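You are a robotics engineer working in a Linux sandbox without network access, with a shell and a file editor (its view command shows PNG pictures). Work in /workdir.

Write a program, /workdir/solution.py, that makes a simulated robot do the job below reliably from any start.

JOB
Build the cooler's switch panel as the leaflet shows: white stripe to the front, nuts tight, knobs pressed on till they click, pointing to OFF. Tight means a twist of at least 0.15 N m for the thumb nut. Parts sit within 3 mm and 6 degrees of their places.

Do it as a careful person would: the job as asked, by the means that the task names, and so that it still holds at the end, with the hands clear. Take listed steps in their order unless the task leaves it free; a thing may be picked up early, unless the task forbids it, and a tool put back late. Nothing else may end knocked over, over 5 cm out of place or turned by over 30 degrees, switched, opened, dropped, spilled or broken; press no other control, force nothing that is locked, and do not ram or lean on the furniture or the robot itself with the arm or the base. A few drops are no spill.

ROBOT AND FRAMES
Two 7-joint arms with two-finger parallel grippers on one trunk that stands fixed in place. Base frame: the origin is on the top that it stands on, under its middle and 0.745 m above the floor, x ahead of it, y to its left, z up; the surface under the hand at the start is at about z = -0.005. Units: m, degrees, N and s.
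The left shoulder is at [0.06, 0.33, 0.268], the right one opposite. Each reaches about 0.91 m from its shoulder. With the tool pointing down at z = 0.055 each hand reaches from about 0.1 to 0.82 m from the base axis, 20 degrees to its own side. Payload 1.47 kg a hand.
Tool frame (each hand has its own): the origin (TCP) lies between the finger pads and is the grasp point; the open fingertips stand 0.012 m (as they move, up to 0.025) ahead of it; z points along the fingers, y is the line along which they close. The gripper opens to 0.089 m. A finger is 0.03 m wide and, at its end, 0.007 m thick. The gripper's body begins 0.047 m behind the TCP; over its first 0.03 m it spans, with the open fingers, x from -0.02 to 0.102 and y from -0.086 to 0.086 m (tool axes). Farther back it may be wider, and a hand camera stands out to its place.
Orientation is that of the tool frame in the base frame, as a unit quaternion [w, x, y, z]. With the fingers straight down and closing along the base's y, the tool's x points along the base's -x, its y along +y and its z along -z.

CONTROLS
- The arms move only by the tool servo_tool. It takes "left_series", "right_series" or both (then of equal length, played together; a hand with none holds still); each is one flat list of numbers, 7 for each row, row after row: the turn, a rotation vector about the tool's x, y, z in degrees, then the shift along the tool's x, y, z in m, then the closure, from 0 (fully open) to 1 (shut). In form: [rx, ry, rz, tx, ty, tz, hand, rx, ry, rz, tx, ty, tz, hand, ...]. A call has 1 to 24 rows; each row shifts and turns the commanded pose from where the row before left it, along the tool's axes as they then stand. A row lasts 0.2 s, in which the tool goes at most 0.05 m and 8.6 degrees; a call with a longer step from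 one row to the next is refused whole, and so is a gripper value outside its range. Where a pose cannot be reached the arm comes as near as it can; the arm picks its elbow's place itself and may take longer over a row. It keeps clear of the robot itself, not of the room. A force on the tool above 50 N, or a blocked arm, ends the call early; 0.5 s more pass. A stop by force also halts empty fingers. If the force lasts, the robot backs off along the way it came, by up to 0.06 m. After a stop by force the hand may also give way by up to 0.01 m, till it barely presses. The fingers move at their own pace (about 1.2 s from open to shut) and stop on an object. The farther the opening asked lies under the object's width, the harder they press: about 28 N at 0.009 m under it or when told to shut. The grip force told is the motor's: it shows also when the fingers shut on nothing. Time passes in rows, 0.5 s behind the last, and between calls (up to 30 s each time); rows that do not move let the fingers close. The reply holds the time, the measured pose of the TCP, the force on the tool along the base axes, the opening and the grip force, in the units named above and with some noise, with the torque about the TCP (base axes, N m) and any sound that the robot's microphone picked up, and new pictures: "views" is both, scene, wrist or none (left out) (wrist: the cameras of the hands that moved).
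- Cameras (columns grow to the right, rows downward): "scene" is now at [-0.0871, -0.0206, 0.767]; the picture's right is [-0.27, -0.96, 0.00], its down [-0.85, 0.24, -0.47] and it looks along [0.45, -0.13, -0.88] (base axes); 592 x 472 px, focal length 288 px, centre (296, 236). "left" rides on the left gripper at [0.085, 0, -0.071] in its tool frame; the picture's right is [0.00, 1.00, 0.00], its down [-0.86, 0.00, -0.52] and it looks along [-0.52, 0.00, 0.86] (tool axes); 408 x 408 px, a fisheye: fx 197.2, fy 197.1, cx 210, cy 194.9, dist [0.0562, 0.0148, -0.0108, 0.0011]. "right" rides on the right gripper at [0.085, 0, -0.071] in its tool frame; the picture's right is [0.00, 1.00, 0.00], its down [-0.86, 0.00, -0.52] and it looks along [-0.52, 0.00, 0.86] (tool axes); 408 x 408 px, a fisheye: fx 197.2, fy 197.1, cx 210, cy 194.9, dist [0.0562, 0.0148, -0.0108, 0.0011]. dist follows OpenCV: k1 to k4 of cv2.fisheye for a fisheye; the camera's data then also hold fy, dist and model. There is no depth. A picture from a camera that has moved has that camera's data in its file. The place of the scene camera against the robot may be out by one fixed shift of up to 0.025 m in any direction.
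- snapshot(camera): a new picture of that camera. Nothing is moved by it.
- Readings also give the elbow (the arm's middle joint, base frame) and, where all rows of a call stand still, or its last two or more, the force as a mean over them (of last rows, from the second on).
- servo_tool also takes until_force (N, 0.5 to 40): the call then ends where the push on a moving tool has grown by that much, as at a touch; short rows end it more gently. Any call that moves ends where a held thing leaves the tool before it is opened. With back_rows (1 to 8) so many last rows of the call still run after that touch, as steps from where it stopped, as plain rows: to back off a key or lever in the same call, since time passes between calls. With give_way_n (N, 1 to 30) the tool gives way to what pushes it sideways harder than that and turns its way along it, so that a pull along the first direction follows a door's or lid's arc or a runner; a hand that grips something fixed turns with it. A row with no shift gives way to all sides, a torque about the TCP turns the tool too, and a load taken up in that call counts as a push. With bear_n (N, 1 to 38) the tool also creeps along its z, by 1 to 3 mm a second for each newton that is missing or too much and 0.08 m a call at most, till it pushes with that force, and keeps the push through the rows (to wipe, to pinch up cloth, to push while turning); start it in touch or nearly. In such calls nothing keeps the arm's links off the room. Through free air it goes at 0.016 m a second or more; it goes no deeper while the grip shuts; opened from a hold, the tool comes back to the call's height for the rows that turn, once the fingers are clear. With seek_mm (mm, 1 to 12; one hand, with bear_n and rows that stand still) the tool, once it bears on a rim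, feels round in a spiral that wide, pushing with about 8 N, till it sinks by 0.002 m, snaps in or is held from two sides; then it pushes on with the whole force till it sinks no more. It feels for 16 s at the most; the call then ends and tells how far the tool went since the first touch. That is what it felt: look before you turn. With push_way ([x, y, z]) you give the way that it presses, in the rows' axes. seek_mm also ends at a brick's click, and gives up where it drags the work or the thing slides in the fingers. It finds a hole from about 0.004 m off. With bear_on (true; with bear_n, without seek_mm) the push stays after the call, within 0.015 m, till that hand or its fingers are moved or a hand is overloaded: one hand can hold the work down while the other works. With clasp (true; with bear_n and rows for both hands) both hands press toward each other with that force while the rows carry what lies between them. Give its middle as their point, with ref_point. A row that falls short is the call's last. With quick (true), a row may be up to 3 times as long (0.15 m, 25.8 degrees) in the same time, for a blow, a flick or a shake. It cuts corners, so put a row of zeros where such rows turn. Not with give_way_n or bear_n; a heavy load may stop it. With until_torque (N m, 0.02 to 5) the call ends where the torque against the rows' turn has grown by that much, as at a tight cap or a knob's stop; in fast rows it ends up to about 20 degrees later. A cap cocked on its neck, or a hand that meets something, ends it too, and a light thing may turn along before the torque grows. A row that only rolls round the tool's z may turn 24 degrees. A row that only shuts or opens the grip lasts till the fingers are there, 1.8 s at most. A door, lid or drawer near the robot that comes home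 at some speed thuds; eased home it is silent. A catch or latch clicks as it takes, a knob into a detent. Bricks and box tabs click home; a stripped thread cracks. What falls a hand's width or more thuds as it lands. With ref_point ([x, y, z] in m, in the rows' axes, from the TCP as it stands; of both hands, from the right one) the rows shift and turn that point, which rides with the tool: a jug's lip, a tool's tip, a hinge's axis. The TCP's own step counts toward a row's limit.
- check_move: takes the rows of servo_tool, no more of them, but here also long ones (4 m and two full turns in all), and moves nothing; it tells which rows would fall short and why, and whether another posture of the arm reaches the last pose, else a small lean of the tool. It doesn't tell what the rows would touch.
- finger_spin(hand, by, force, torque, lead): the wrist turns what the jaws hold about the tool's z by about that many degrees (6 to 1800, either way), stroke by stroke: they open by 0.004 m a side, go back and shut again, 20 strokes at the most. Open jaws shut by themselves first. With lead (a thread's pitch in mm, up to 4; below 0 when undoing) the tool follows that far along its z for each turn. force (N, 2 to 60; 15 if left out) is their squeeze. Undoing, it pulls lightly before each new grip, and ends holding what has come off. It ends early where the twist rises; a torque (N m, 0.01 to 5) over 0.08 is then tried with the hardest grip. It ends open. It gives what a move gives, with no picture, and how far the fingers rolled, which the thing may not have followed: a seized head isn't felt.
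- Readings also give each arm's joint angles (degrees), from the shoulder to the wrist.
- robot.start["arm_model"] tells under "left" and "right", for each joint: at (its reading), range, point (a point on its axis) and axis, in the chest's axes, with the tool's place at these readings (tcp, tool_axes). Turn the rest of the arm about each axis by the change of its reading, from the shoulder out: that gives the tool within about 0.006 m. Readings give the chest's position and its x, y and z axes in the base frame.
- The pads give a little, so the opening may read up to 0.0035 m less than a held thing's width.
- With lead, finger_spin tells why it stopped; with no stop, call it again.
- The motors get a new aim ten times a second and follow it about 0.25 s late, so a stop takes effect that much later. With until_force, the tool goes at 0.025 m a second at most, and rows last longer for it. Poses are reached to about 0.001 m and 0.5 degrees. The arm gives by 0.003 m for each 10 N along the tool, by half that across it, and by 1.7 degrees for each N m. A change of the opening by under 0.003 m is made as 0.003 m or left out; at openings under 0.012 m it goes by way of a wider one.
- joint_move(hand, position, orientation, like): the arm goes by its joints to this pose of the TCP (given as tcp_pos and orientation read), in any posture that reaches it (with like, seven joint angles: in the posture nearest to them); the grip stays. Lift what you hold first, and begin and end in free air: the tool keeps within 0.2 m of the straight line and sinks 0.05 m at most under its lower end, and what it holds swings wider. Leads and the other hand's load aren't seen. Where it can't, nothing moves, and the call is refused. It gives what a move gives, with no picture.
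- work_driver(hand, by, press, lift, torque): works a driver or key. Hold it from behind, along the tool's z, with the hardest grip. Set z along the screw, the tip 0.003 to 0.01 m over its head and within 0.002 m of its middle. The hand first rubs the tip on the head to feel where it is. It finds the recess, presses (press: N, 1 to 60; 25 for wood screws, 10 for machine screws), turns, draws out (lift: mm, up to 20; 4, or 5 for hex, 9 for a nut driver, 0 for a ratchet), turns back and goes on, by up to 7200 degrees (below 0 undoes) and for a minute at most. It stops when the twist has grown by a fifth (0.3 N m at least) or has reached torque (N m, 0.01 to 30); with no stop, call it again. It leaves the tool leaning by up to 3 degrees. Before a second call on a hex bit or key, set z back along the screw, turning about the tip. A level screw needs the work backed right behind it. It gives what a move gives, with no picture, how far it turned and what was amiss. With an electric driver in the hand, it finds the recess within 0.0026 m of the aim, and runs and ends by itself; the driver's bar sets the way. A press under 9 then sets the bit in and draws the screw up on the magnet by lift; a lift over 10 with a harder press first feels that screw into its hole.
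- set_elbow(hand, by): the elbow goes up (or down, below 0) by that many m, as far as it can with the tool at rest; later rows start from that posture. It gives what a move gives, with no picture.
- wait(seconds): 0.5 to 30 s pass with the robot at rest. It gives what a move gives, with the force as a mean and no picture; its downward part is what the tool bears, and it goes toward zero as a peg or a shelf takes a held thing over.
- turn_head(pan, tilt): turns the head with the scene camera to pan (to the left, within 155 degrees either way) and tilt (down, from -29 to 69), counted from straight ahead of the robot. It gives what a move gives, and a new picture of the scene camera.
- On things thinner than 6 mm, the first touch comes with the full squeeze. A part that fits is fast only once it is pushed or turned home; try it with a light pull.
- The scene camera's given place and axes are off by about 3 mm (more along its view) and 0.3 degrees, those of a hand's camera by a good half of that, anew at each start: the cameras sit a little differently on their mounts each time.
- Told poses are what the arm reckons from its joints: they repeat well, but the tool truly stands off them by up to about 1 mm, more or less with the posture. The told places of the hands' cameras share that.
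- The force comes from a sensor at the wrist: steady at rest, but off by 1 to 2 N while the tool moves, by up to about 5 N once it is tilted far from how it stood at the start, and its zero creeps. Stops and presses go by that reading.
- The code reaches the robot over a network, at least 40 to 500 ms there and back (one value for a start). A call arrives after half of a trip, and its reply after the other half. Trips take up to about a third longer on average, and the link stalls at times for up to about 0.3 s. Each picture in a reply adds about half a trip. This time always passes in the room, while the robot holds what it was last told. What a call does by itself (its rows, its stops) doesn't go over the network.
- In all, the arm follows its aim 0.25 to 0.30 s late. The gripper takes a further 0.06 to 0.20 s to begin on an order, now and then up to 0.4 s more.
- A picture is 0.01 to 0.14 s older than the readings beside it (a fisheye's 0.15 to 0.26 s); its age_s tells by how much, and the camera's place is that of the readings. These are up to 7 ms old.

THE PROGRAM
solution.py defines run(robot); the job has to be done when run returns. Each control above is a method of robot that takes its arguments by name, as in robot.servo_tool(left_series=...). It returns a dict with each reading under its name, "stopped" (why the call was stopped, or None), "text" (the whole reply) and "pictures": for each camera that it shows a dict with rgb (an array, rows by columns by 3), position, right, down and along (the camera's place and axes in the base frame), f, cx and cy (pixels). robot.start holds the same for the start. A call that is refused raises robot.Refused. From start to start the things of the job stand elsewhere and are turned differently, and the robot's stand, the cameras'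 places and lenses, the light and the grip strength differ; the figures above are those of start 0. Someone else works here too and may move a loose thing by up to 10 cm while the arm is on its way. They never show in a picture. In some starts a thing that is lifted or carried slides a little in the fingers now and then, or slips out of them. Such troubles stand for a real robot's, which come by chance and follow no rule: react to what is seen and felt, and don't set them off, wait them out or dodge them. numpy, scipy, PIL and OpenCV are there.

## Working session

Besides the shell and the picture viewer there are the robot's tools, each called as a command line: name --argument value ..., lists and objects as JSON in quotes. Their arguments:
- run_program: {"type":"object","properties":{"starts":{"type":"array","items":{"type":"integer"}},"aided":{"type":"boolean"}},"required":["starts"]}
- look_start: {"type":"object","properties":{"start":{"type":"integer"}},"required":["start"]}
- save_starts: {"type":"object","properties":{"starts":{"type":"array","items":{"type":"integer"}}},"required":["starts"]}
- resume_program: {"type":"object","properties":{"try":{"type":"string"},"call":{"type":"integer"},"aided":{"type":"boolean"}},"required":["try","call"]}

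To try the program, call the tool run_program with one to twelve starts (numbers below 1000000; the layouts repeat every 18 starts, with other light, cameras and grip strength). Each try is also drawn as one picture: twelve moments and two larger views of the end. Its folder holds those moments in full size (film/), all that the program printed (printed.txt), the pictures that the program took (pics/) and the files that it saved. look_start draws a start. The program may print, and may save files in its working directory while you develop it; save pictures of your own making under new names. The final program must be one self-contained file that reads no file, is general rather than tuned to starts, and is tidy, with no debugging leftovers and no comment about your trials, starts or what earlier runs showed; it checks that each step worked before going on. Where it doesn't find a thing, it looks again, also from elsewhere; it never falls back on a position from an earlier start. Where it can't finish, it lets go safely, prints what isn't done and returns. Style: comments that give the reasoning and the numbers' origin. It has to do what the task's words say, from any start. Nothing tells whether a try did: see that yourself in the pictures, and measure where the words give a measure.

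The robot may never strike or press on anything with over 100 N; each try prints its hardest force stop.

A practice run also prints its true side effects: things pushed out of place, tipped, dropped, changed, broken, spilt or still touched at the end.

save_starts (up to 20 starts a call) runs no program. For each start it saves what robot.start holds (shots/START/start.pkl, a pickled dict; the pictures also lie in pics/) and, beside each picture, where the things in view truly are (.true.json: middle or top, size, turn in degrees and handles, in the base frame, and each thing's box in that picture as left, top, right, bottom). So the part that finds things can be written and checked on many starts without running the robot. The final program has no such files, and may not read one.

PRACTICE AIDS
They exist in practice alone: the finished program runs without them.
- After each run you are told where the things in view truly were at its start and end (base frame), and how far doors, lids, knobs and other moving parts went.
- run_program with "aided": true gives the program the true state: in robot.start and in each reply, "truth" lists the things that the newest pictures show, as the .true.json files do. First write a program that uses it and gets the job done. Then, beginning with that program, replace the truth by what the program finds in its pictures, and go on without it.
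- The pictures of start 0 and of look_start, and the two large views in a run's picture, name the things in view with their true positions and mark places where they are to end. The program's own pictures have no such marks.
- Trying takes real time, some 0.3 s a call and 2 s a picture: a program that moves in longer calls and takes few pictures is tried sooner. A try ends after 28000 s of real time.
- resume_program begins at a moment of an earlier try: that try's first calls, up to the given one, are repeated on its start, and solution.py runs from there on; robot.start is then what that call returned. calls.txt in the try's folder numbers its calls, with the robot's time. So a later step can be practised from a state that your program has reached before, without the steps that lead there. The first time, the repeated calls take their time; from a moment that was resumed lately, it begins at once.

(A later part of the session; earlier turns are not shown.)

```bash
cd /workdir && cat src/f_arm.py src/g_survey.py
```

```text
# ----------------------------------------------------------------------------
# The room and the arms.  The robot's own controls don't see the room, so every
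# posture and every way is checked here first.
# ----------------------------------------------------------------------------

class Room:
    """What is known of the surroundings."""

    def __init__(self, robot):
        self.height = -0.005  # The bench top as told, until the cameras have measured it.
        self.body = [Thing('mast', MAST, pose()), Thing('pole', POLE, POLE_POSE),
                     *[Thing('pillar', PILLAR, pose(at * [1, 1, 0])) for at in SHOULDER.values()]]
        self.wall, self.leaflet = Thing('wall', WALL), Thing('leaflet', LEAFLET)
        self.chassis, self.parts = Thing('chassis', CHASSIS), []
        self.arms = [Arm(robot, self, side) for side in SHOULDER]

    def things(self, but=None):
        """All that lies or stands on the bench."""
        return [t for t in (self.leaflet, self.chassis, *self.parts) if t.pose is not None and t is not but]

    def gaps(self, centres, radii, but=None):
        """The room that a set of balls has to spare, with one column for each obstacle."""
        # Big balls are links, whose place the servo may shift; the fingertips go where they are told.
        margin = np.where(radii > 0.03, 0.02, np.where(radii > 0.01, 0.005, 0.001))
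        columns = [centres[..., 2] - self.height - radii - margin]
        columns += [t.gap(centres, radii + margin) for t in self.things(but)]
        columns += [t.gap(centres, radii + 0.01) for t in self.body]
        if self.wall.pose is not None:
            columns.append(self.wall.gap(centres, radii + 0.03))
        return np.stack(columns, -1).min(-2)

    def view(self, picture, arm=None, joints=None):
        """The view of a picture just taken or, with joints, of one that arm could take from there."""
        screens, centres, radii, told = self.body + self.things(), [], [], camera_of(picture)
        for a in self.arms:
            at = joints if a is arm and joints is not None else a.joints
            balls = BALLS[BALLS[:, 0] < 5] if a is arm else BALLS
            centres.append(ball_centres(a.side, at, balls))
            radii.append(balls[:, 4] * MM)
            screens.append(Thing('fingers', finger_shape(a.gap), a.tool if at is a.joints else tool_at(a.side, at)))
        if joints is not None:
            told = tool_at(arm.side, joints) @ arm.mount
        return View(picture, told, arm, screens, np.concatenate(centres), np.concatenate(radii))


def rows_between(start, target, step):
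    """Servo rows, without the closure, along the straight line between two poses."""
    twist = Rotation.from_matrix(start[:3, :3].T @ target[:3, :3]).as_rotvec()
    way = start[:3, :3].T @ (target[:3, 3] - start[:3, 3])
    count = int(np.ceil(max(norm(way) / step, np.degrees(norm(twist)) / 8, 0.5)))
    return [[*np.degrees(twist / count), *Rotation.from_rotvec(-twist * i / count).apply(way / count)]
            for i in range(count)]


STILL = [0.0] * 6
OPEN = 0.089


class Arm:
    def __init__(self, robot, room, side):
        self.robot, self.room, self.side = robot, room, side
        self.read(robot.start)
        self.closure = 1 - min(self.gap / OPEN, 1)
        self.picture = robot.start['pictures'][side]
        self.mount = inverse(self.tool) @ camera_of(self.picture)
        self.lens_error, self.calibrated = np.eye(4), False
        self.load, self.in_hand = None, None
        self.random = np.random.default_rng(0)

    @property
    def other(self):
        return next(a for a in self.room.arms if a is not self)

    def read(self, reply):
        w, x, y, z = reply[self.side + '_orientation']
        self.tool = pose(reply[self.side + '_tcp_pos'], Rotation.from_quat([x, y, z, w]).as_matrix())
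        self.joints = np.array(reply[self.side + '_joint angles'])
        self.force = np.array(reply[self.side + '_wrist_force'])
        self.gap = reply[self.side + '_finger_gap']

    def call(self, control, **arguments):
        reply = getattr(self.robot, control)(**arguments)
        for arm in self.room.arms:
            arm.read(reply)
        if self.load:
            self.load.pose = self.tool @ self.in_hand
        return reply

    def series(self, rows):
        return {self.side + '_series': [float(v) for row in rows for v in (*row, self.closure)]}

    def servo(self, rows, **options):
        """Plays rows.  A stop is trouble unless the call asked for one."""
        for first in range(0, len(rows), 24):
            reply = self.call('servo_tool', **self.series(rows[first:first + 24]), **options)
            if reply['stopped']:
                if 'until_force' not in options and 'seek_mm' not in options:
                    raise Trouble(reply['stopped'])
                break
        return reply

    def slide(self, target, step=0.02, **options):
        return self.servo(rows_between(self.tool, target, step), **options)

    def can_slide(self, target):
        rows = rows_between(self.tool, target, 0.03)
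        return 'fall short' not in self.robot.check_move(**self.series(rows))['text']

    def settle(self, target, tolerance=0.25 * MM):
        """Brings the tool over target more finely than one move does.

        The joints stick through steps under a millimetre, so each correction goes by
        way of a point 5 mm higher and a little aside, which sets them all sliding alike.
        """
        outward = unit((target[:3, 3] - SHOULDER[self.side]) * [1, 1, 0])
        detour = nudged(target, [*(5 * UP + 2 * np.cross(UP, outward)) * MM, 0, 0, 0.02])
        for _ in range(5):
            self.servo(rows_between(self.tool, detour, 0.02) + rows_between(detour, target, 0.003))
            if norm((self.tool - target)[:2, 3]) < tolerance:
                break

    def grip(self, gap):
        self.closure = float(np.clip(1 - gap / OPEN, 0, 1))
        self.servo([STILL])

    def look(self):
        """A picture from the hand.  It lags by a quarter second, hence the row of rest."""
        return self.room.view(self.servo([STILL], views='wrist')['pictures'][self.side], self)

    def coat(self, gap):
        """The balls that move through the room, with the corners of what is held."""
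        balls = [BALLS[9:], finger_balls(gap)]
        if self.load:
            points = self.load.shape.rims()[0]
            points = apply(self.in_hand, points[::len(points) // 30 + 1]) / MM
            balls.append([(7, *p, 2) for p in points])
        return np.concatenate(balls)

    def spare(self, joints, gap, but=None):
        """The room to spare in each of some postures, with one column for each obstacle."""
        balls = self.coat(gap)
        gaps = self.room.gaps(ball_centres(self.side, joints, balls), balls[:, 4] * MM, but)
        # The robot's own guard sets in where the balls are 16 to 22 mm apart.
        return np.c_[gaps, self_gap(ball_centres(self.side, joints)) - 0.02]

    def between(self, joints, others):
        """The least room between this arm in each of some postures and the other in any of its."""
        theirs = ball_centres(self.other.side, np.atleast_2d(others))
        gaps = [cdist(centres, theirs.reshape(-1, 3)) - (BALLS[:, 4:] + np.tile(BALLS[:, 4], len(theirs))) * MM
                for centres in ball_centres(self.side, np.atleast_2d(joints))]
        return np.min(gaps, (1, 2))

    def plain_postures(self, count, heights, pitches=(0,)):
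        """Random postures with the whole arm in one upright plane."""
        found = []
        while len(found) < count:
            place = SHOULDER[self.side] * [1, 1, 0] + [self.random.uniform(0.2, 0.55), 0, self.random.uniform(*heights)]
            joints = postures(self.side, pose(place, downward(180, self.random.choice(pitches))), np.zeros(1))
            for q in np.repeat(joints[np.abs(joints[:, 4]) < 1][:1], 4, 0):
                q[[0, 6]] = self.random.uniform(-160, 160, 2)
                found.append(q)
        return np.array(found)

    def nearest_posture(self, tool, like):
        joints = postures(self.side, tool, np.clip(like[6] * SENSE[self.side][6] + np.arange(-30, 30.1), -168, 168))
        return joints[np.abs(joints - like).sum(1).argmin()] if len(joints) else None

    def route(self, goal, barred):
        """Postures that lead to goal by straight, clear joint moves (a lazily checked road map)."""
        def spare(joints):
            apart_by = self.between(joints, self.other.joints) - 0.05
            # Loose parts are 40 mm tall at most, and may have been moved since they were seen.
            aloft = link_frames(self.side, joints)[0][:, 7, 2] - self.room.height - 0.085
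            return np.c_[self.spare(joints, self.gap, self.load), apart_by, aloft]

        def clear(a, b):
            way = np.linspace(a, b, int(np.abs((b - a) * WEIGHTS).max() / 3) + 3)
            gaps, tips = spare(way), link_frames(self.side, way)[0][:, 7]
            # joint_move takes a way of its own if the straight one swings 0.2 m wide or sinks 0.05 m.
            direct = cdist(tips, np.linspace(tips[0], tips[-1], 20)).min(1).max() < 0.16
            direct &= tips[:, 2].min() > min(tips[0, 2], tips[-1, 2]) - 0.035
            return direct and (gaps >= np.minimum(np.minimum(gaps[0], gaps[-1]) - 0.003, 0.015)).all()

        ends = np.array([self.joints, goal])
        raised = [self.nearest_posture(shifted(tool, lift * UP + out * unit(tool[:3, 3] - SHOULDER[self.side]) * [1, 1, 0]), q)
                  for q, tool in zip(ends, (self.tool, tool_at(self.side, goal)))
                  for lift in (0.03, 0.1, 0.22) for out in (-0.1, 0, 0.15)]
        plain = self.plain_postures(160, (0.1, 0.42))
        plain[::2, 6] = ends[self.random.integers(2, size=len(plain[::2])), 6]
        stops = np.array([q for q in raised if q is not None] + [*plain, *np.linspace(*ends, 5)[1:-1]])
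        nodes = np.concatenate([ends, stops[spare(stops).min(1) > 0.01]])
        # Low ways are preferred, since a part may slip out of the fingers.
        heights = link_frames(self.side, nodes)[0][:, 7, 2]
        cost = cdist(nodes * WEIGHTS, nodes * WEIGHTS) + 20 + 100 * (heights + heights[:, None])
        for a, b in barred:
            cost[np.ix_(norm(nodes - a) < 10, norm(nodes - b) < 10)] = 0
        passed = np.zeros(cost.shape, bool)
        for _ in range(400):
            before, path = dijkstra(cost, indices=0, return_predecessors=True)[1], [1]
            if before[1] < 0:
                break
            while path[0]:
                path.insert(0, before[path[0]])
            for a, b in zip(path, path[1:]):
                passed[a, b] = passed[a, b] or clear(nodes[a], nodes[b])
                if not passed[a, b]:
                    cost[a, b] = cost[b, a] = 0
                    break
            else:
                return nodes[path[1:]]
        raise Trouble(f'the {self.side} arm has no clear way')

    def travel(self, goal, make_way=True):
        """Moves through free air into the posture goal."""
        if make_way:
            self.other.make_way(np.linspace(self.joints, goal, 6)[1:])
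        barred = []
        for _ in range(4):
            for joints in self.route(goal, barred):
                tool = tool_at(self.side, joints)
                x, y, z, w = Rotation.from_matrix(tool[:3, :3]).as_quat().tolist()
                try:
                    reply = self.call('joint_move', hand=self.side, position=tool[:3, 3].tolist(),
                                      orientation=[w, x, y, z], like=joints.tolist())
                except self.robot.Refused:
                    note('refused', self.side, self.joints, joints)  #D
                    barred.append((self.joints, joints))
                    break
                note('move', self.side, tool[:3, 3], joints.round(), 'off', np.abs(joints - self.joints).max())  #D
                if reply['stopped']:
                    raise Trouble(reply['stopped'])
            else:
                return
        raise Trouble(f'the {self.side} arm refuses the move')

    def make_way(self, others):
        """Withdraws if this arm is within a hand's width of where the other is going."""
        if self.between(self.joints, others)[0] > 0.1:
            return
        joints = self.plain_postures(160, (0.15, 0.35))
        joints = joints[(self.spare(joints, self.gap).min(1) > 0.02) & (self.between(joints, self.other.joints) > 0.07)]
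        cost = norm((joints - self.joints) * WEIGHTS) - 2000 * np.minimum(self.between(joints, others), 0.22)
        self.travel(joints[cost.argmin()], make_way=False)


# How far a degree of each joint moves the hand, against a degree of the first.
WEIGHTS = np.array([1, 1, 0.8, 0.8, 0.6, 0.6, 0.35])


# ----------------------------------------------------------------------------
# Getting to know the bench
# ----------------------------------------------------------------------------

def first_look(robot, room):
    """Finds the chassis, the leaflet and the wall roughly, before any arm moves."""
    picture = robot.start['pictures']['scene']
    for pan in (0, 35, -35, None):
        views = [room.view(picture)]
        chart = Chart(views, room.height + 0.008, (0.35, 0), (0.42, 0.72))
        # The robot faces the bench, so the chassis's back points more ahead than behind.
        likeness, chassis = chart.find(CHASSIS, range(-180, 0, 5))
        chassis[2, 3] = room.height
        leaflet, quality = find_leaflet(views, chassis)
        if likeness > 0.2 and quality > 0.45:
            room.wall.pose = Chart(views, room.height).wall(chassis)
            room.chassis.pose, room.leaflet.pose = chassis, leaflet
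            return
        if pan is not None:
            picture = robot.turn_head(pan=pan, tilt=62)['pictures']['scene']
    raise Trouble('the chassis and the leaflet are not to be seen')


def sweep(room, spots, views, count, heights=(0.2, 0.34), sharpness=600):
    """Adds up to count hand views, each time the one that shows most of what is still poorly seen.

    Sharpness is in pixels a metre on the bench, summed over the views as squares.
    """
    def seen(view):
        scale = view.picture['f'] * (view.eye[2] - room.height) / norm(spots - view.eye) ** 2
        return np.minimum(view.shows(spots, grow=0.012) * (scale / sharpness) ** 2, 0.7)

    offers = []
    for arm in room.arms:
        joints = arm.plain_postures(240, heights, (0, -15, -25))
        offers += [(arm, q, seen(room.view(arm.picture, arm, q))) for q in joints[arm.spare(joints, arm.gap).min(1) > 0.03]]
    known = sum((seen(view) for view in views), np.zeros(len(spots)))
    for _ in range(count):
        gains = [np.sqrt(np.minimum(known + new, 1)).mean() - np.sqrt(np.minimum(known, 1)).mean() for *_, new in offers]
        best = np.argmax([gain / (1 + norm((q - arm.joints) * WEIGHTS) / 400) for gain, (arm, q, _) in zip(gains, offers)])
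        if gains[best] < 0.005:
            break
        arm, joints, _ = offers.pop(best)
        try:
            arm.travel(joints)
        except Trouble:
            note('noway', arm.side, arm.joints.round(), joints.round())  #D
            continue
        views.append(arm.look())
        known += seen(views[-1])
        note('sweep', arm.side, gains[best], np.minimum(known, 1).mean())  #D
    return views


def bench_spots(room):
    """A grid over the bench (1.44 by 0.8 m, the chassis about midway) as far as the hands reach."""
    spots = apply(room.wall.pose, np.mgrid[-0.72:0.73:0.04, -0.78:-0.04:0.04, 0:1].reshape(3, -1).T)
    spots[:, 2] = room.height + 0.015
    return spots[cdist(spots[:, :2], [at[:2] for at in SHOULDER.values()]).min(1) < 0.82]
```

```bash
cd /workdir && cat dev/lib.py dev/maps.py dev/fake.py dev/t7.py dev/devwrap.py dev/e8.py
```

```text
import glob,pickle,sys,time,json
for _f in sorted(glob.glob('/workdir/src/*.py')): exec(compile(open(_f).read(),_f,'exec'))
from vt import tile,load,pics
np.set_printoptions(precision=4,suppress=True,linewidth=170)
def overlay(v,items,size=None,scale=5,masked=True):
    U=[borders(v,s,T)[1] for s,T in items];uv=np.concatenate(U)
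    if not len(uv): return np.zeros((10,10,3),np.uint8)
    c=(uv.min(0)+uv.max(0))/2
    w,h=size if size else (uv.max(0)-uv.min(0)+16).astype(int)
    M=np.array([[scale,0,(w/2-c[0])*scale],[0,scale,(h/2-c[1])*scale]])
    im=cv2.warpAffine(np.ascontiguousarray(v.picture['rgb']),M,(int(w*scale),int(h*scale)),flags=cv2.INTER_CUBIC)
    im=np.clip(im*1.3,0,255).astype(np.uint8)
    for p in uv@M[:,:2].T+M[:,2]: cv2.circle(im,(int(round(p[0])),int(round(p[1]))),1,(255,0,255),-1)
    return im
def fmt(T): return f'{(T[:3,3]*1000).round(2)} yaw {yaw_of(T):.2f} lean {lean_of(T):.2f}'
class FakeArm:
    def __init__(s,n): s.side=n;s.lens_error=np.eye(4)
    def take(s,r):
        q=r[s.side+'_orientation'];s.tool=pose(r[s.side+'_tcp_pos'],Rotation.from_quat([*q[1:],q[0]]).as_matrix());s.gap=r[s.side+'_finger_gap']
from lib import *
def things(s):
    out=[]
    for c in ('scene','left','right'):
        for t in json.load(open(f'/workdir/shots/{s}/pics/000_{c}.true.json'))['things']:
            if not any(t['name']==o['name'] and norm(np.array(t['centre'])-o['centre'])<0.005 for o in out): out.append(t)
    return out
if __name__=='__main__':
    col={'blue':(0,80,255),'black':(0,0,0),'yellow':(220,190,0),'capac':(120,120,120),'lamp':(255,0,0),'fuse':(0,160,0),'plate':(30,30,130),'nut':(180,110,0),'knob':(255,0,255),'leaflet':(0,200,200),'chassis':(150,100,50)}
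    ims=[]
    for s in range(18):
        im=np.full((520,640,3),255,np.uint8);S=340
        px=lambda p:(int(320-p[1]*S),int(370-p[0]*S))
        for y in (.33,-.33):
            cv2.circle(im,px((.06,y)),int(.065*S),(150,150,150),-1);cv2.circle(im,px((.06,y)),int(.725*S),(200,200,200),1);cv2.circle(im,px((.06,y)),int(.21*S),(200,200,200),1)
        cv2.circle(im,px((0,0)),int(.05*S),(60,60,60),-1);cv2.line(im,px((.07,0)),px((-.16,0)),(60,60,60),10)
        T=things(s)
        for t in T:
            c=[v for k,v in col.items() if k in t['name']];c=c[0] if c else (0,255,0)
            P=apply(pose(t['centre'],yaw=t['yaw']),np.array([[1,1,0],[1,-1,0],[-1,-1,0],[-1,1,0]])*np.array(t['size'])/2)
            pts=np.array([px(p) for p in P])
            (cv2.polylines(im,[pts],True,c,2) if 'leaf' in t['name'] else cv2.fillPoly(im,[pts],c))
        cv2.putText(im,f'{s} n={len(T)}',(5,25),0,0.8,(0,0,0),2);cv2.rectangle(im,(0,0),(639,519),(0,0,0));ims.append(im)
    tile(ims[:9],3,'/tmp/m0.png');tile(ims[9:],3,'/tmp/m1.png')
from maps import *
class Refused(Exception): pass
class Fake:
    Refused=Refused
    def __init__(s,n):
        s.start=pickle.load(open(f'/workdir/shots/{n}/start.pkl','rb'));s.r=dict(s.start);s.moves=0
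    def set(s,side,q):
        T=tool_at(side,q);x,y,z,w=Rotation.from_matrix(T[:3,:3]).as_quat()
        s.r.update({side+'_tcp_pos':T[:3,3],side+'_orientation':[w,x,y,z],side+'_joint angles':q});p=s.start['pictures'][side]
        C=T@inverse(tool_at(side,s.start[side+'_joint angles']))@camera_of(p)
        s.r['pictures']={side:dict(p,position=C[:3,3],right=C[:3,0],down=C[:3,1],along=C[:3,2])};return dict(s.r)
    def joint_move(s,hand,position,orientation,like): s.moves+=1;return s.set(hand,np.array(like))
    def check_move(s,**k): return {'text':''}
    def servo_tool(s,**k):
        side='left' if 'left_series' in k else 'right';q=np.array(s.r[side+'_joint angles']);T=tool_at(side,q)
        for row in np.reshape(k[side+'_series'],(-1,7)):
            T=T@pose(row[3:6],Rotation.from_rotvec(np.radians(row[:3])).as_matrix())
            Q=postures(side,T,np.arange(-168,168.1,0.5));q=Q[abs(Q-q).sum(1).argmin()];s.r[side+'_finger_gap']=OPEN*(1-row[6])
        return s.set(side,q)
from fake import *
import lib
exec(open('e8.py').read(),lib.__dict__)
for n in (0,1,3,6,8,10,12):
    f=Fake(n);t=time.time();N=[];lib.note=lambda *a:N.append(a);lib.run(f);print(n,f.moves,round(time.time()-t,1),[(a[1][0],round(float(a[2]),3),round(float(a[3]),2)) for a in N if a[0]=='sweep'],[a for a in N if a[0]=='noway'])


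# ---- development harness (not part of the final program)
import pickle, time, traceback
_LOG=[];_T0=time.time();_NOW=[0.0];_TRUTH={}
def note(*a):
    def f(x):
        if isinstance(x,np.ndarray) and x.shape==(4,4): return f'<{(x[:3,3]*1000).round(1)} y{yaw_of(x):.1f} l{lean_of(x):.1f}>'
        if isinstance(x,(float,np.floating)): return f'{x:.4g}'
        if isinstance(x,np.ndarray): return np.array2string(x,precision=4,suppress_small=True,max_line_width=300)
        if isinstance(x,(list,tuple)): return '('+' '.join(f(i) for i in x)+')'
        return str(x)
    _NOTES.write(f'[{_NOW[0]:.0f}/{time.time()-_T0:.0f}#{len(_LOG)}] '+' '.join(f(x) for x in a)+'\n');_NOTES.flush()
class _Spy:
    def __init__(s,r): s.r=r;s.start=r.start;s.Refused=r.Refused
    def __getattr__(s,n):
        def call(**k):
            r=getattr(s.r,n)(**k);_NOW[0]=r.get('time',_NOW[0]);_LOG.append((n,k,r));return r
        return call
_run=run;_print=print
def print(*a): _print(*a);note('PRINT',*a)
def run(robot):
    global _NOTES
    _NOTES=open('notes.txt','w');_LOG.append(('start',{},robot.start))
    try: _run(_Spy(robot))
    except Exception: print(traceback.format_exc()[-1200:])
    note('end cpu',time.process_time());pickle.dump(_LOG,open('log.pkl','wb'))
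def run(robot):
    room=Room(robot);first_look(robot,room)
    views=[room.view(a.picture,a) for a in room.arms]
    for a in room.arms: a.slide(shifted(a.tool,max(0.35-a.tool[2,3],0.001)*UP),0.04)
    sweep(room,bench_spots(room),views,12)
```

View /workdir/start0/pics/000_scene.png

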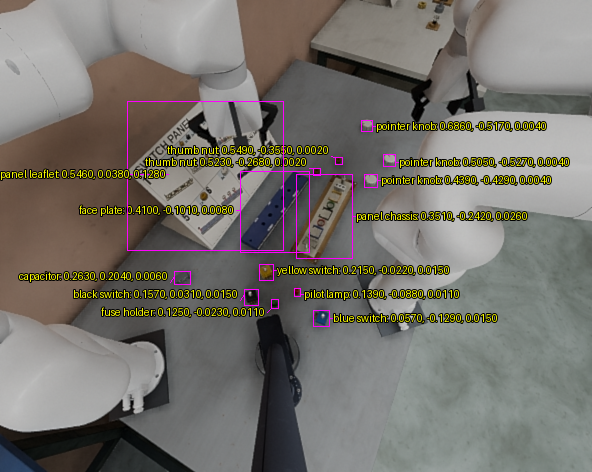

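```bash
cd /workdir/dev && python maps.py && cat vt.py && cat base0.py && cat e6.py
```

```text
import numpy as np, json, cv2, glob, os
from PIL import Image
def load(f):
    d=json.load(open(f[:-4]+'.json'));d={k:(np.array(v) if isinstance(v,list) else v) for k,v in d.items()}
    d['rgb']=np.array(Image.open(f).convert('RGB'));d['file']=f;return d
def project(pic,P):
    Q=(np.asarray(P,float)-pic['position']);x=Q@pic['right'];y=Q@pic['down'];z=Q@pic['along']
    if 'dist' in pic:
        r=np.hypot(x,y)+1e-12;t=np.arctan2(r,z);k=pic['dist'];t2=t*t
        td=t*(1+t2*(k[0]+t2*(k[1]+t2*(k[2]+t2*k[3]))))
        return np.stack([pic['cx']+pic['f']*td*x/r,pic['cy']+pic['fy']*td*y/r],-1)
    return np.stack([pic['cx']+pic['f']*x/z,pic['cy']+pic['f']*y/z],-1)
def ortho(pic,c,u,v,w,h,res):
    a,b=np.meshgrid((np.arange(int(w/res))*res-w/2),(np.arange(int(h/res))*res-h/2))
    P=np.array(c)+a[...,None]*np.array(u)+b[...,None]*np.array(v)
    uv=project(pic,P).astype(np.float32)
    return cv2.remap(pic['rgb'],uv[...,0],uv[...,1],cv2.INTER_CUBIC)
def tile(ims,n,out,scale=1):
    ims=[cv2.resize(i,None,fx=scale,fy=scale,interpolation=cv2.INTER_CUBIC if scale>1 else cv2.INTER_AREA) for i in ims]
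    H=max(i.shape[0] for i in ims);W=max(i.shape[1] for i in ims)
    ims=[np.pad(i,((0,H-i.shape[0]),(0,W-i.shape[1]),(0,0))) for i in ims]
    while len(ims)%n: ims.append(ims[0]*0)
    Image.fromarray(np.vstack([np.hstack(ims[i:i+n]) for i in range(0,len(ims),n)])).save(out)
def pics(run): return sorted(glob.glob(f'/workdir/runs/{run}*/pics/*.png'))
import numpy as np, pickle
from scipy.spatial.transform import Rotation as Rot

def quat_R(q): return Rot.from_quat([q[1],q[2],q[3],q[0]]).as_matrix()
def Rz(a): return Rot.from_euler('z',a,degrees=True).as_matrix()
def down(yaw=0,pitch=0):
    # pitch>0: fingers lean forward (away from the camera side)
    return Rz(yaw)@Rot.from_euler('y',-pitch,degrees=True).as_matrix()@np.diag([-1.,1,-1])
CAM=np.array([0.085,0,-0.071])
class Arm:
    def __init__(s,robot,name):
        s.r=robot;s.n=name;s.take(robot.start);s.g=0.0 if s.last[name+'_finger_gap']>0.085 else 1.0
    def take(s,r):
        s.last=r;s.p=np.array(r[s.n+'_tcp_pos']);s.R=quat_R(r[s.n+'_orientation']);return r
    def rows(s,p,R,step=0.045,p0=None,R0=None):
        p0=s.p if p0 is None else p0;R0=s.R if R0 is None else R0
        rv=Rot.from_matrix(R0.T@R).as_rotvec()
        n=int(max(1,np.ceil(np.linalg.norm(p-p0)/step),np.ceil(np.degrees(np.linalg.norm(rv))/8)))
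        out=[];Rc=R0
        for i in range(n):
            out.append(list(np.degrees(rv/n))+list(Rc.T@((p-p0)/n))+[s.g]);Rc=Rc@Rot.from_rotvec(rv/n).as_matrix()
        return out
    def servo(s,rows,**k):
        return s.take(s.r.servo_tool(**{s.n+'_series':[float(x) for r in rows for x in r]},**k))
    def go(s,p,R=None,step=0.045,**k):
        p=np.array(p,float);R=s.R if R is None else R
        rows=s.rows(p,R,step)
        for i in range(0,len(rows),24):
            r=s.servo(rows[i:i+24],**k)
            if r['stopped']:break
        print(s.n,'go',p.round(4),'->',s.p,'ang',round(np.degrees(Rot.from_matrix(s.R.T@R).magnitude()),2),'F',r[s.n+'_wrist_force'],r['stopped'],'t',r['time'])
        return r
    def grip(s,gap):
        s.g=float(np.clip(1-gap/0.089,0,1));r=s.servo([[0]*6+[s.g]])
        print(s.n,'grip',gap,r[s.n+'_finger_gap'],r[s.n+'_grasp_force'],r[s.n+'_wrist_force'],s.p);return r
    def snap(s):
        return s.r.snapshot(camera=s.n)
    def cam_at(s,c,R):
        s.go(np.array(c)-R@CAM,R);return s.snap()
def truth(r):
    return r['truth']

# ---- kinematics (right-arm sign convention; left flips joints 1,3,5,7)
SIGN={'right':np.ones(7),'left':np.array([-1,1,-1,1,-1,1,-1.])}
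SH={'right':np.array([0.06,-0.33,0.268]),'left':np.array([0.06,0.33,0.268])}
LIM=np.array([[-175,175],[-116,118],[-175,175],[-3,181],[-175,175],[-95,178],[-175,175.]])
OFF=np.array([[0,0,0],[0,0,0],[0,0,.293],[.0525,0,0],[-.0775,0,.3425],[0,0,0],[-.076,0,.097]])
def rot(ax,a):
    a=np.radians(a);c,s=np.cos(a),np.sin(a);M=np.zeros(np.shape(a)+(3,3));i,j=(ax+1)%3,(ax+2)%3
    M[...,ax,ax]=1;M[...,i,i]=c;M[...,j,j]=c;M[...,j,i]=s;M[...,i,j]=-s;return M
def fk(side,q):
    q=np.asarray(q)*SIGN[side];R=np.eye(3);p=SH[side];Rs=[];ps=[]
    for i in range(7):
        p=p+R@OFF[i];R=R@rot(2-i%2,q[...,i]);Rs.append(R);ps.append(np.broadcast_to(p,R.shape[:-1]))
    ps.append(p+R[...,2]*0.1498);Rs.append(R*[-1,-1,1]);return ps,Rs
def ik(side,p,R,q7=np.arange(-170,171,5.)):
    R6=(R*[-1,-1,1])@rot(2,-q7)
    W=p-R[:,2]*0.1498-R6@OFF[6]-SH[side]
    a=OFF[2]+OFF[3];b=OFF[4];la,lb=np.linalg.norm(a),np.linalg.norm(b);d=np.linalg.norm(W,axis=-1)
    out=[]
    with np.errstate(invalid='ignore'):
        q4=np.degrees(np.arccos((d*d-la*la-lb*lb)/(2*la*lb))+np.arctan2(a[0],a[2])-np.arctan2(b[0],b[2]))
        w4=rot(1,-q4)@a+b; w6=np.einsum('nji,nj->ni',R6,W)
        s5=np.degrees(np.arcsin(-w6[:,1]/w4[:,0]))
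        for q5 in (s5,180-s5):
            w5=np.einsum('nij,nj->ni',rot(2,-q5),w4)
            q6=np.degrees(np.arctan2(w5[:,0],w5[:,2])-np.arctan2(w6[:,0],w6[:,2]))
            M=R6@rot(1,-q6)@rot(2,-q5)@rot(1,-q4)
            for s in (1,-1):
                q1=np.degrees(np.arctan2(s*M[:,1,2],s*M[:,0,2]));q2=s*np.degrees(np.arccos(M[:,2,2]));q3=np.degrees(np.arctan2(s*M[:,2,1],-s*M[:,2,0]))
                out.append(np.stack([q1,q2,q3,q4,q5,q6,q7],1))
    Q=(np.concatenate(out)+179)%360-179
    return Q[((Q>LIM[:,0]+5)&(Q<LIM[:,1]-5)).all(1)]*SIGN[side]
def Rq(R):
    x,y,z,w=Rot.from_matrix(R).as_quat();return [float(w),float(x),float(y),float(z)]
def jm(s,p,R):
    p=np.array(p,float);Q=ik(s.n,p,R,np.arange(-168,169,1.))
    q=Q[np.argmin(abs(Q[:,2])+abs(Q[:,4])+0.3*np.maximum(abs(Q[:,6])-140,0))]
    try: r=s.take(s.r.joint_move(hand=s.n,position=p.tolist(),orientation=Rq(R),like=q.tolist()))
    except s.r.Refused as e: print('REFUSED',e);return
    print(s.n,'jm',p.round(4),'->',s.p,q.round(0),np.round(r[s.n+'_joint angles']-q,1),r['stopped'],r['time'])
Arm.jm=jm
Z7=lambda s:[0]*6+[s.g]
def fine(s,p,R,tol=0.0005):
    p=np.array(p,float)
    for i in range(5):
        e=p-s.p;a=Rot.from_matrix(s.R.T@R).as_rotvec()
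        if np.linalg.norm(e[:2])<tol and abs(e[2])<0.001 and np.degrees(np.linalg.norm(a))<0.5:break
        k=1 if np.linalg.norm(e)>0.003 else 0.7
        s.servo(s.rows(s.p+k*e,s.R@Rot.from_rotvec(k*a).as_matrix(),0.02))
Arm.fine=fine
def rep(s,tag,p):
    r=s.last;extra=[l for l in r['text'].split('\n') if not l.startswith(('left_','right_','chest','head','time','left joints','right joints'))]
    print(tag,r['time'],((s.p-p)*1000).round(1),'yaw',round(np.degrees(np.arctan2(-s.R[1,0],-s.R[0,0])),1),'F',r[s.n+'_wrist_force'],'T',r[s.n+'_torque'],r[s.n+'_finger_gap'],r[s.n+'_grasp_force'],[e[:230].replace('the force on the tool changed by as much as was asked; the commanded pose now lies on the row\'s line, as far along as the tool got','') for e in extra])
Arm.rep=rep
def tip(g): return np.sqrt(0.055**2-(g/2-0.009)**2)-0.0298
ZT=-0.0087;CY=-91.67
def seat(x,z): return np.array([.2145,-.0325,ZT+z])+Rz(CY)@[x,0,0]
U=np.array([0,0,1.])
def pick(A,xy,yaw,w,h,opening=0.016):
    p=np.array([*xy,ZT+h+tip(w)]);R=down(yaw);A.grip(w+opening);A.jm(p+0.08*U,R);A.fine(p,R);A.grip(0);A.go(p+0.08*U,R,step=0.02);return h+tip(w)
def tr(robot,A,name):
    r=A.snap();print([(t['centre'],t['yaw'],t['tilt'],t['foot_top_z'],{k:v for k,v in t.items() if k not in ('centre','yaw','tilt','foot_top_z','name','size')}) for t in r['truth'] if name in t['name']])
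def run(robot):
    L=Arm(robot,'left');R=Arm(robot,'right')
    R.go([0.3,-0.1,0.3]);R.jm([0.15,-0.7,0.3],down(90))
    p=seat(0,0.12);L.jm(p,down(CY-90));rng=np.random.default_rng(0)
    for amp,n in ((0.003,1),(0.01,1),(0.01,10)):
        for i in range(6):
            d=np.r_[rng.choice([-1,1],3)*amp*200,rng.choice([-1,1],3)*amp,0]
            R1=Rot.from_rotvec(np.radians(d[:3])).as_matrix()
            L.servo([d]+L.rows(np.zeros(3),np.eye(3),amp*1.7321/n+1e-6,d[3:6],R1));print('wig',amp,n,np.sign(d[3:6]),((L.p-p)*1000).round(1),L.last['left_joint angles'])
    for name,xy,yaw,pyaw,w,h,x in (('blue',(.3344,.2927),-110.9-90,CY-90,.03,.009,-.072),('yellow',(.3657,.1673),-91.5,CY,.026,.009,.072),
         ('fuse',(.2341,.1846),-90,CY,.013,.015,.036),('capac',(.2992,.2242),23.4+180,CY,.036,.0135,-.110),('plate',(.3614,-.0565),-87.6,CY,.058,.008,0)):
        d=pick(L,xy,yaw,w,h);p=seat(x,0.011+d);Rm=down(pyaw);up=0.03 if name=='plate' else 0.018
        L.jm(p+0.08*U,Rm)
        for off in {'fuse':[(1,0),(0,-1.5),(-1,1)],'capac':[(0,0),(1,0),(0,1.5),(0,0)]}.get(name,[(0,0)]):
            o=Rz(CY)@[off[0]/1000,off[1]/1000,0];L.fine(p+o+up*U,Rm);L.rep(name+' hover',p)
            L.servo([[0,0,0,0,0,0.002,1]]*int(up/0.002+3),until_force=3);L.rep(' touch',p)
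            L.servo([Z7(L)]*6,bear_n=5,views='wrist',**({'seek_mm':2.5} if name=='fuse' else {}));L.rep(' bear',p)
            if name in('fuse','capac'):L.servo([[0,0,0,0,0,-0.0015,1]]);L.rep(' ease',p)
        L.grip(w+0.008);L.go(L.p+0.08*U,Rm,step=0.02);tr(robot,L,name)
    L.jm([0.15,0.7,0.3],down(-90));A=R
    for xy,x,off in (((.348,-.2664),.137,0),((.3086,-.3802),-.137,0.001)):
        d=pick(A,xy,180,.022,.004);p=seat(x,0.055+d);Rm=down(-120);A.jm(p+0.06*U,Rm);A.fine(p+0.006*U+[off,0,0],Rm);A.rep('nut hover',p)
        A.servo([[0,0,0,0,0,0.002,1]]*15,until_force=3);A.rep(' touch',p)
        A.servo([Z7(A)]*6,bear_n=4,views='wrist');A.rep(' bear',p)
        for i in range(4):
            A.take(robot.finger_spin(hand='right',by=720 if i==0 else 1800,lead=1.0,torque=0.2));A.rep(' spin',p);tr(robot,A,'nut')
            if 'twist' in A.last['text']:break
        A.grip(0.034);A.go(A.p+0.06*U,step=0.02)
    for xy,yaw,x,off in (((.213,-.332),-174,.072,0),((.2206,-.4151),-95,-.072,0.001)):
        gy=180 if off==0 else 150;pp=np.array([*xy,ZT+0.003+tip(.039)]);A.grip(0.055);A.jm(pp+[0.08,0,0.08],down(gy));A.go(pp+0.08*U);A.fine(pp,down(gy));A.grip(0);A.go(pp+0.08*U);A.go(pp+[0.08,0,0.1])
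        p=seat(x,0.051+0.003+tip(.039));Rm=down(gy+CY-yaw);A.jm(p+0.06*U,Rm);A.fine(p+0.006*U+[off,0,0],Rm);A.rep('knob hover',p)
        A.servo([[0,0,0,0,0,0.002,1]]*12,until_force=3);A.rep(' touch',p)
        for f in (5,12,20,30,38):
            A.servo([Z7(A)]*6,bear_n=f);A.rep(' bear',p)
        A.servo([[0,0,0,0,0,-0.01,1]]);A.rep(' ease',p)
        A.grip(0.05);A.go(A.p+0.06*U,step=0.02);tr(robot,A,'knob')
```

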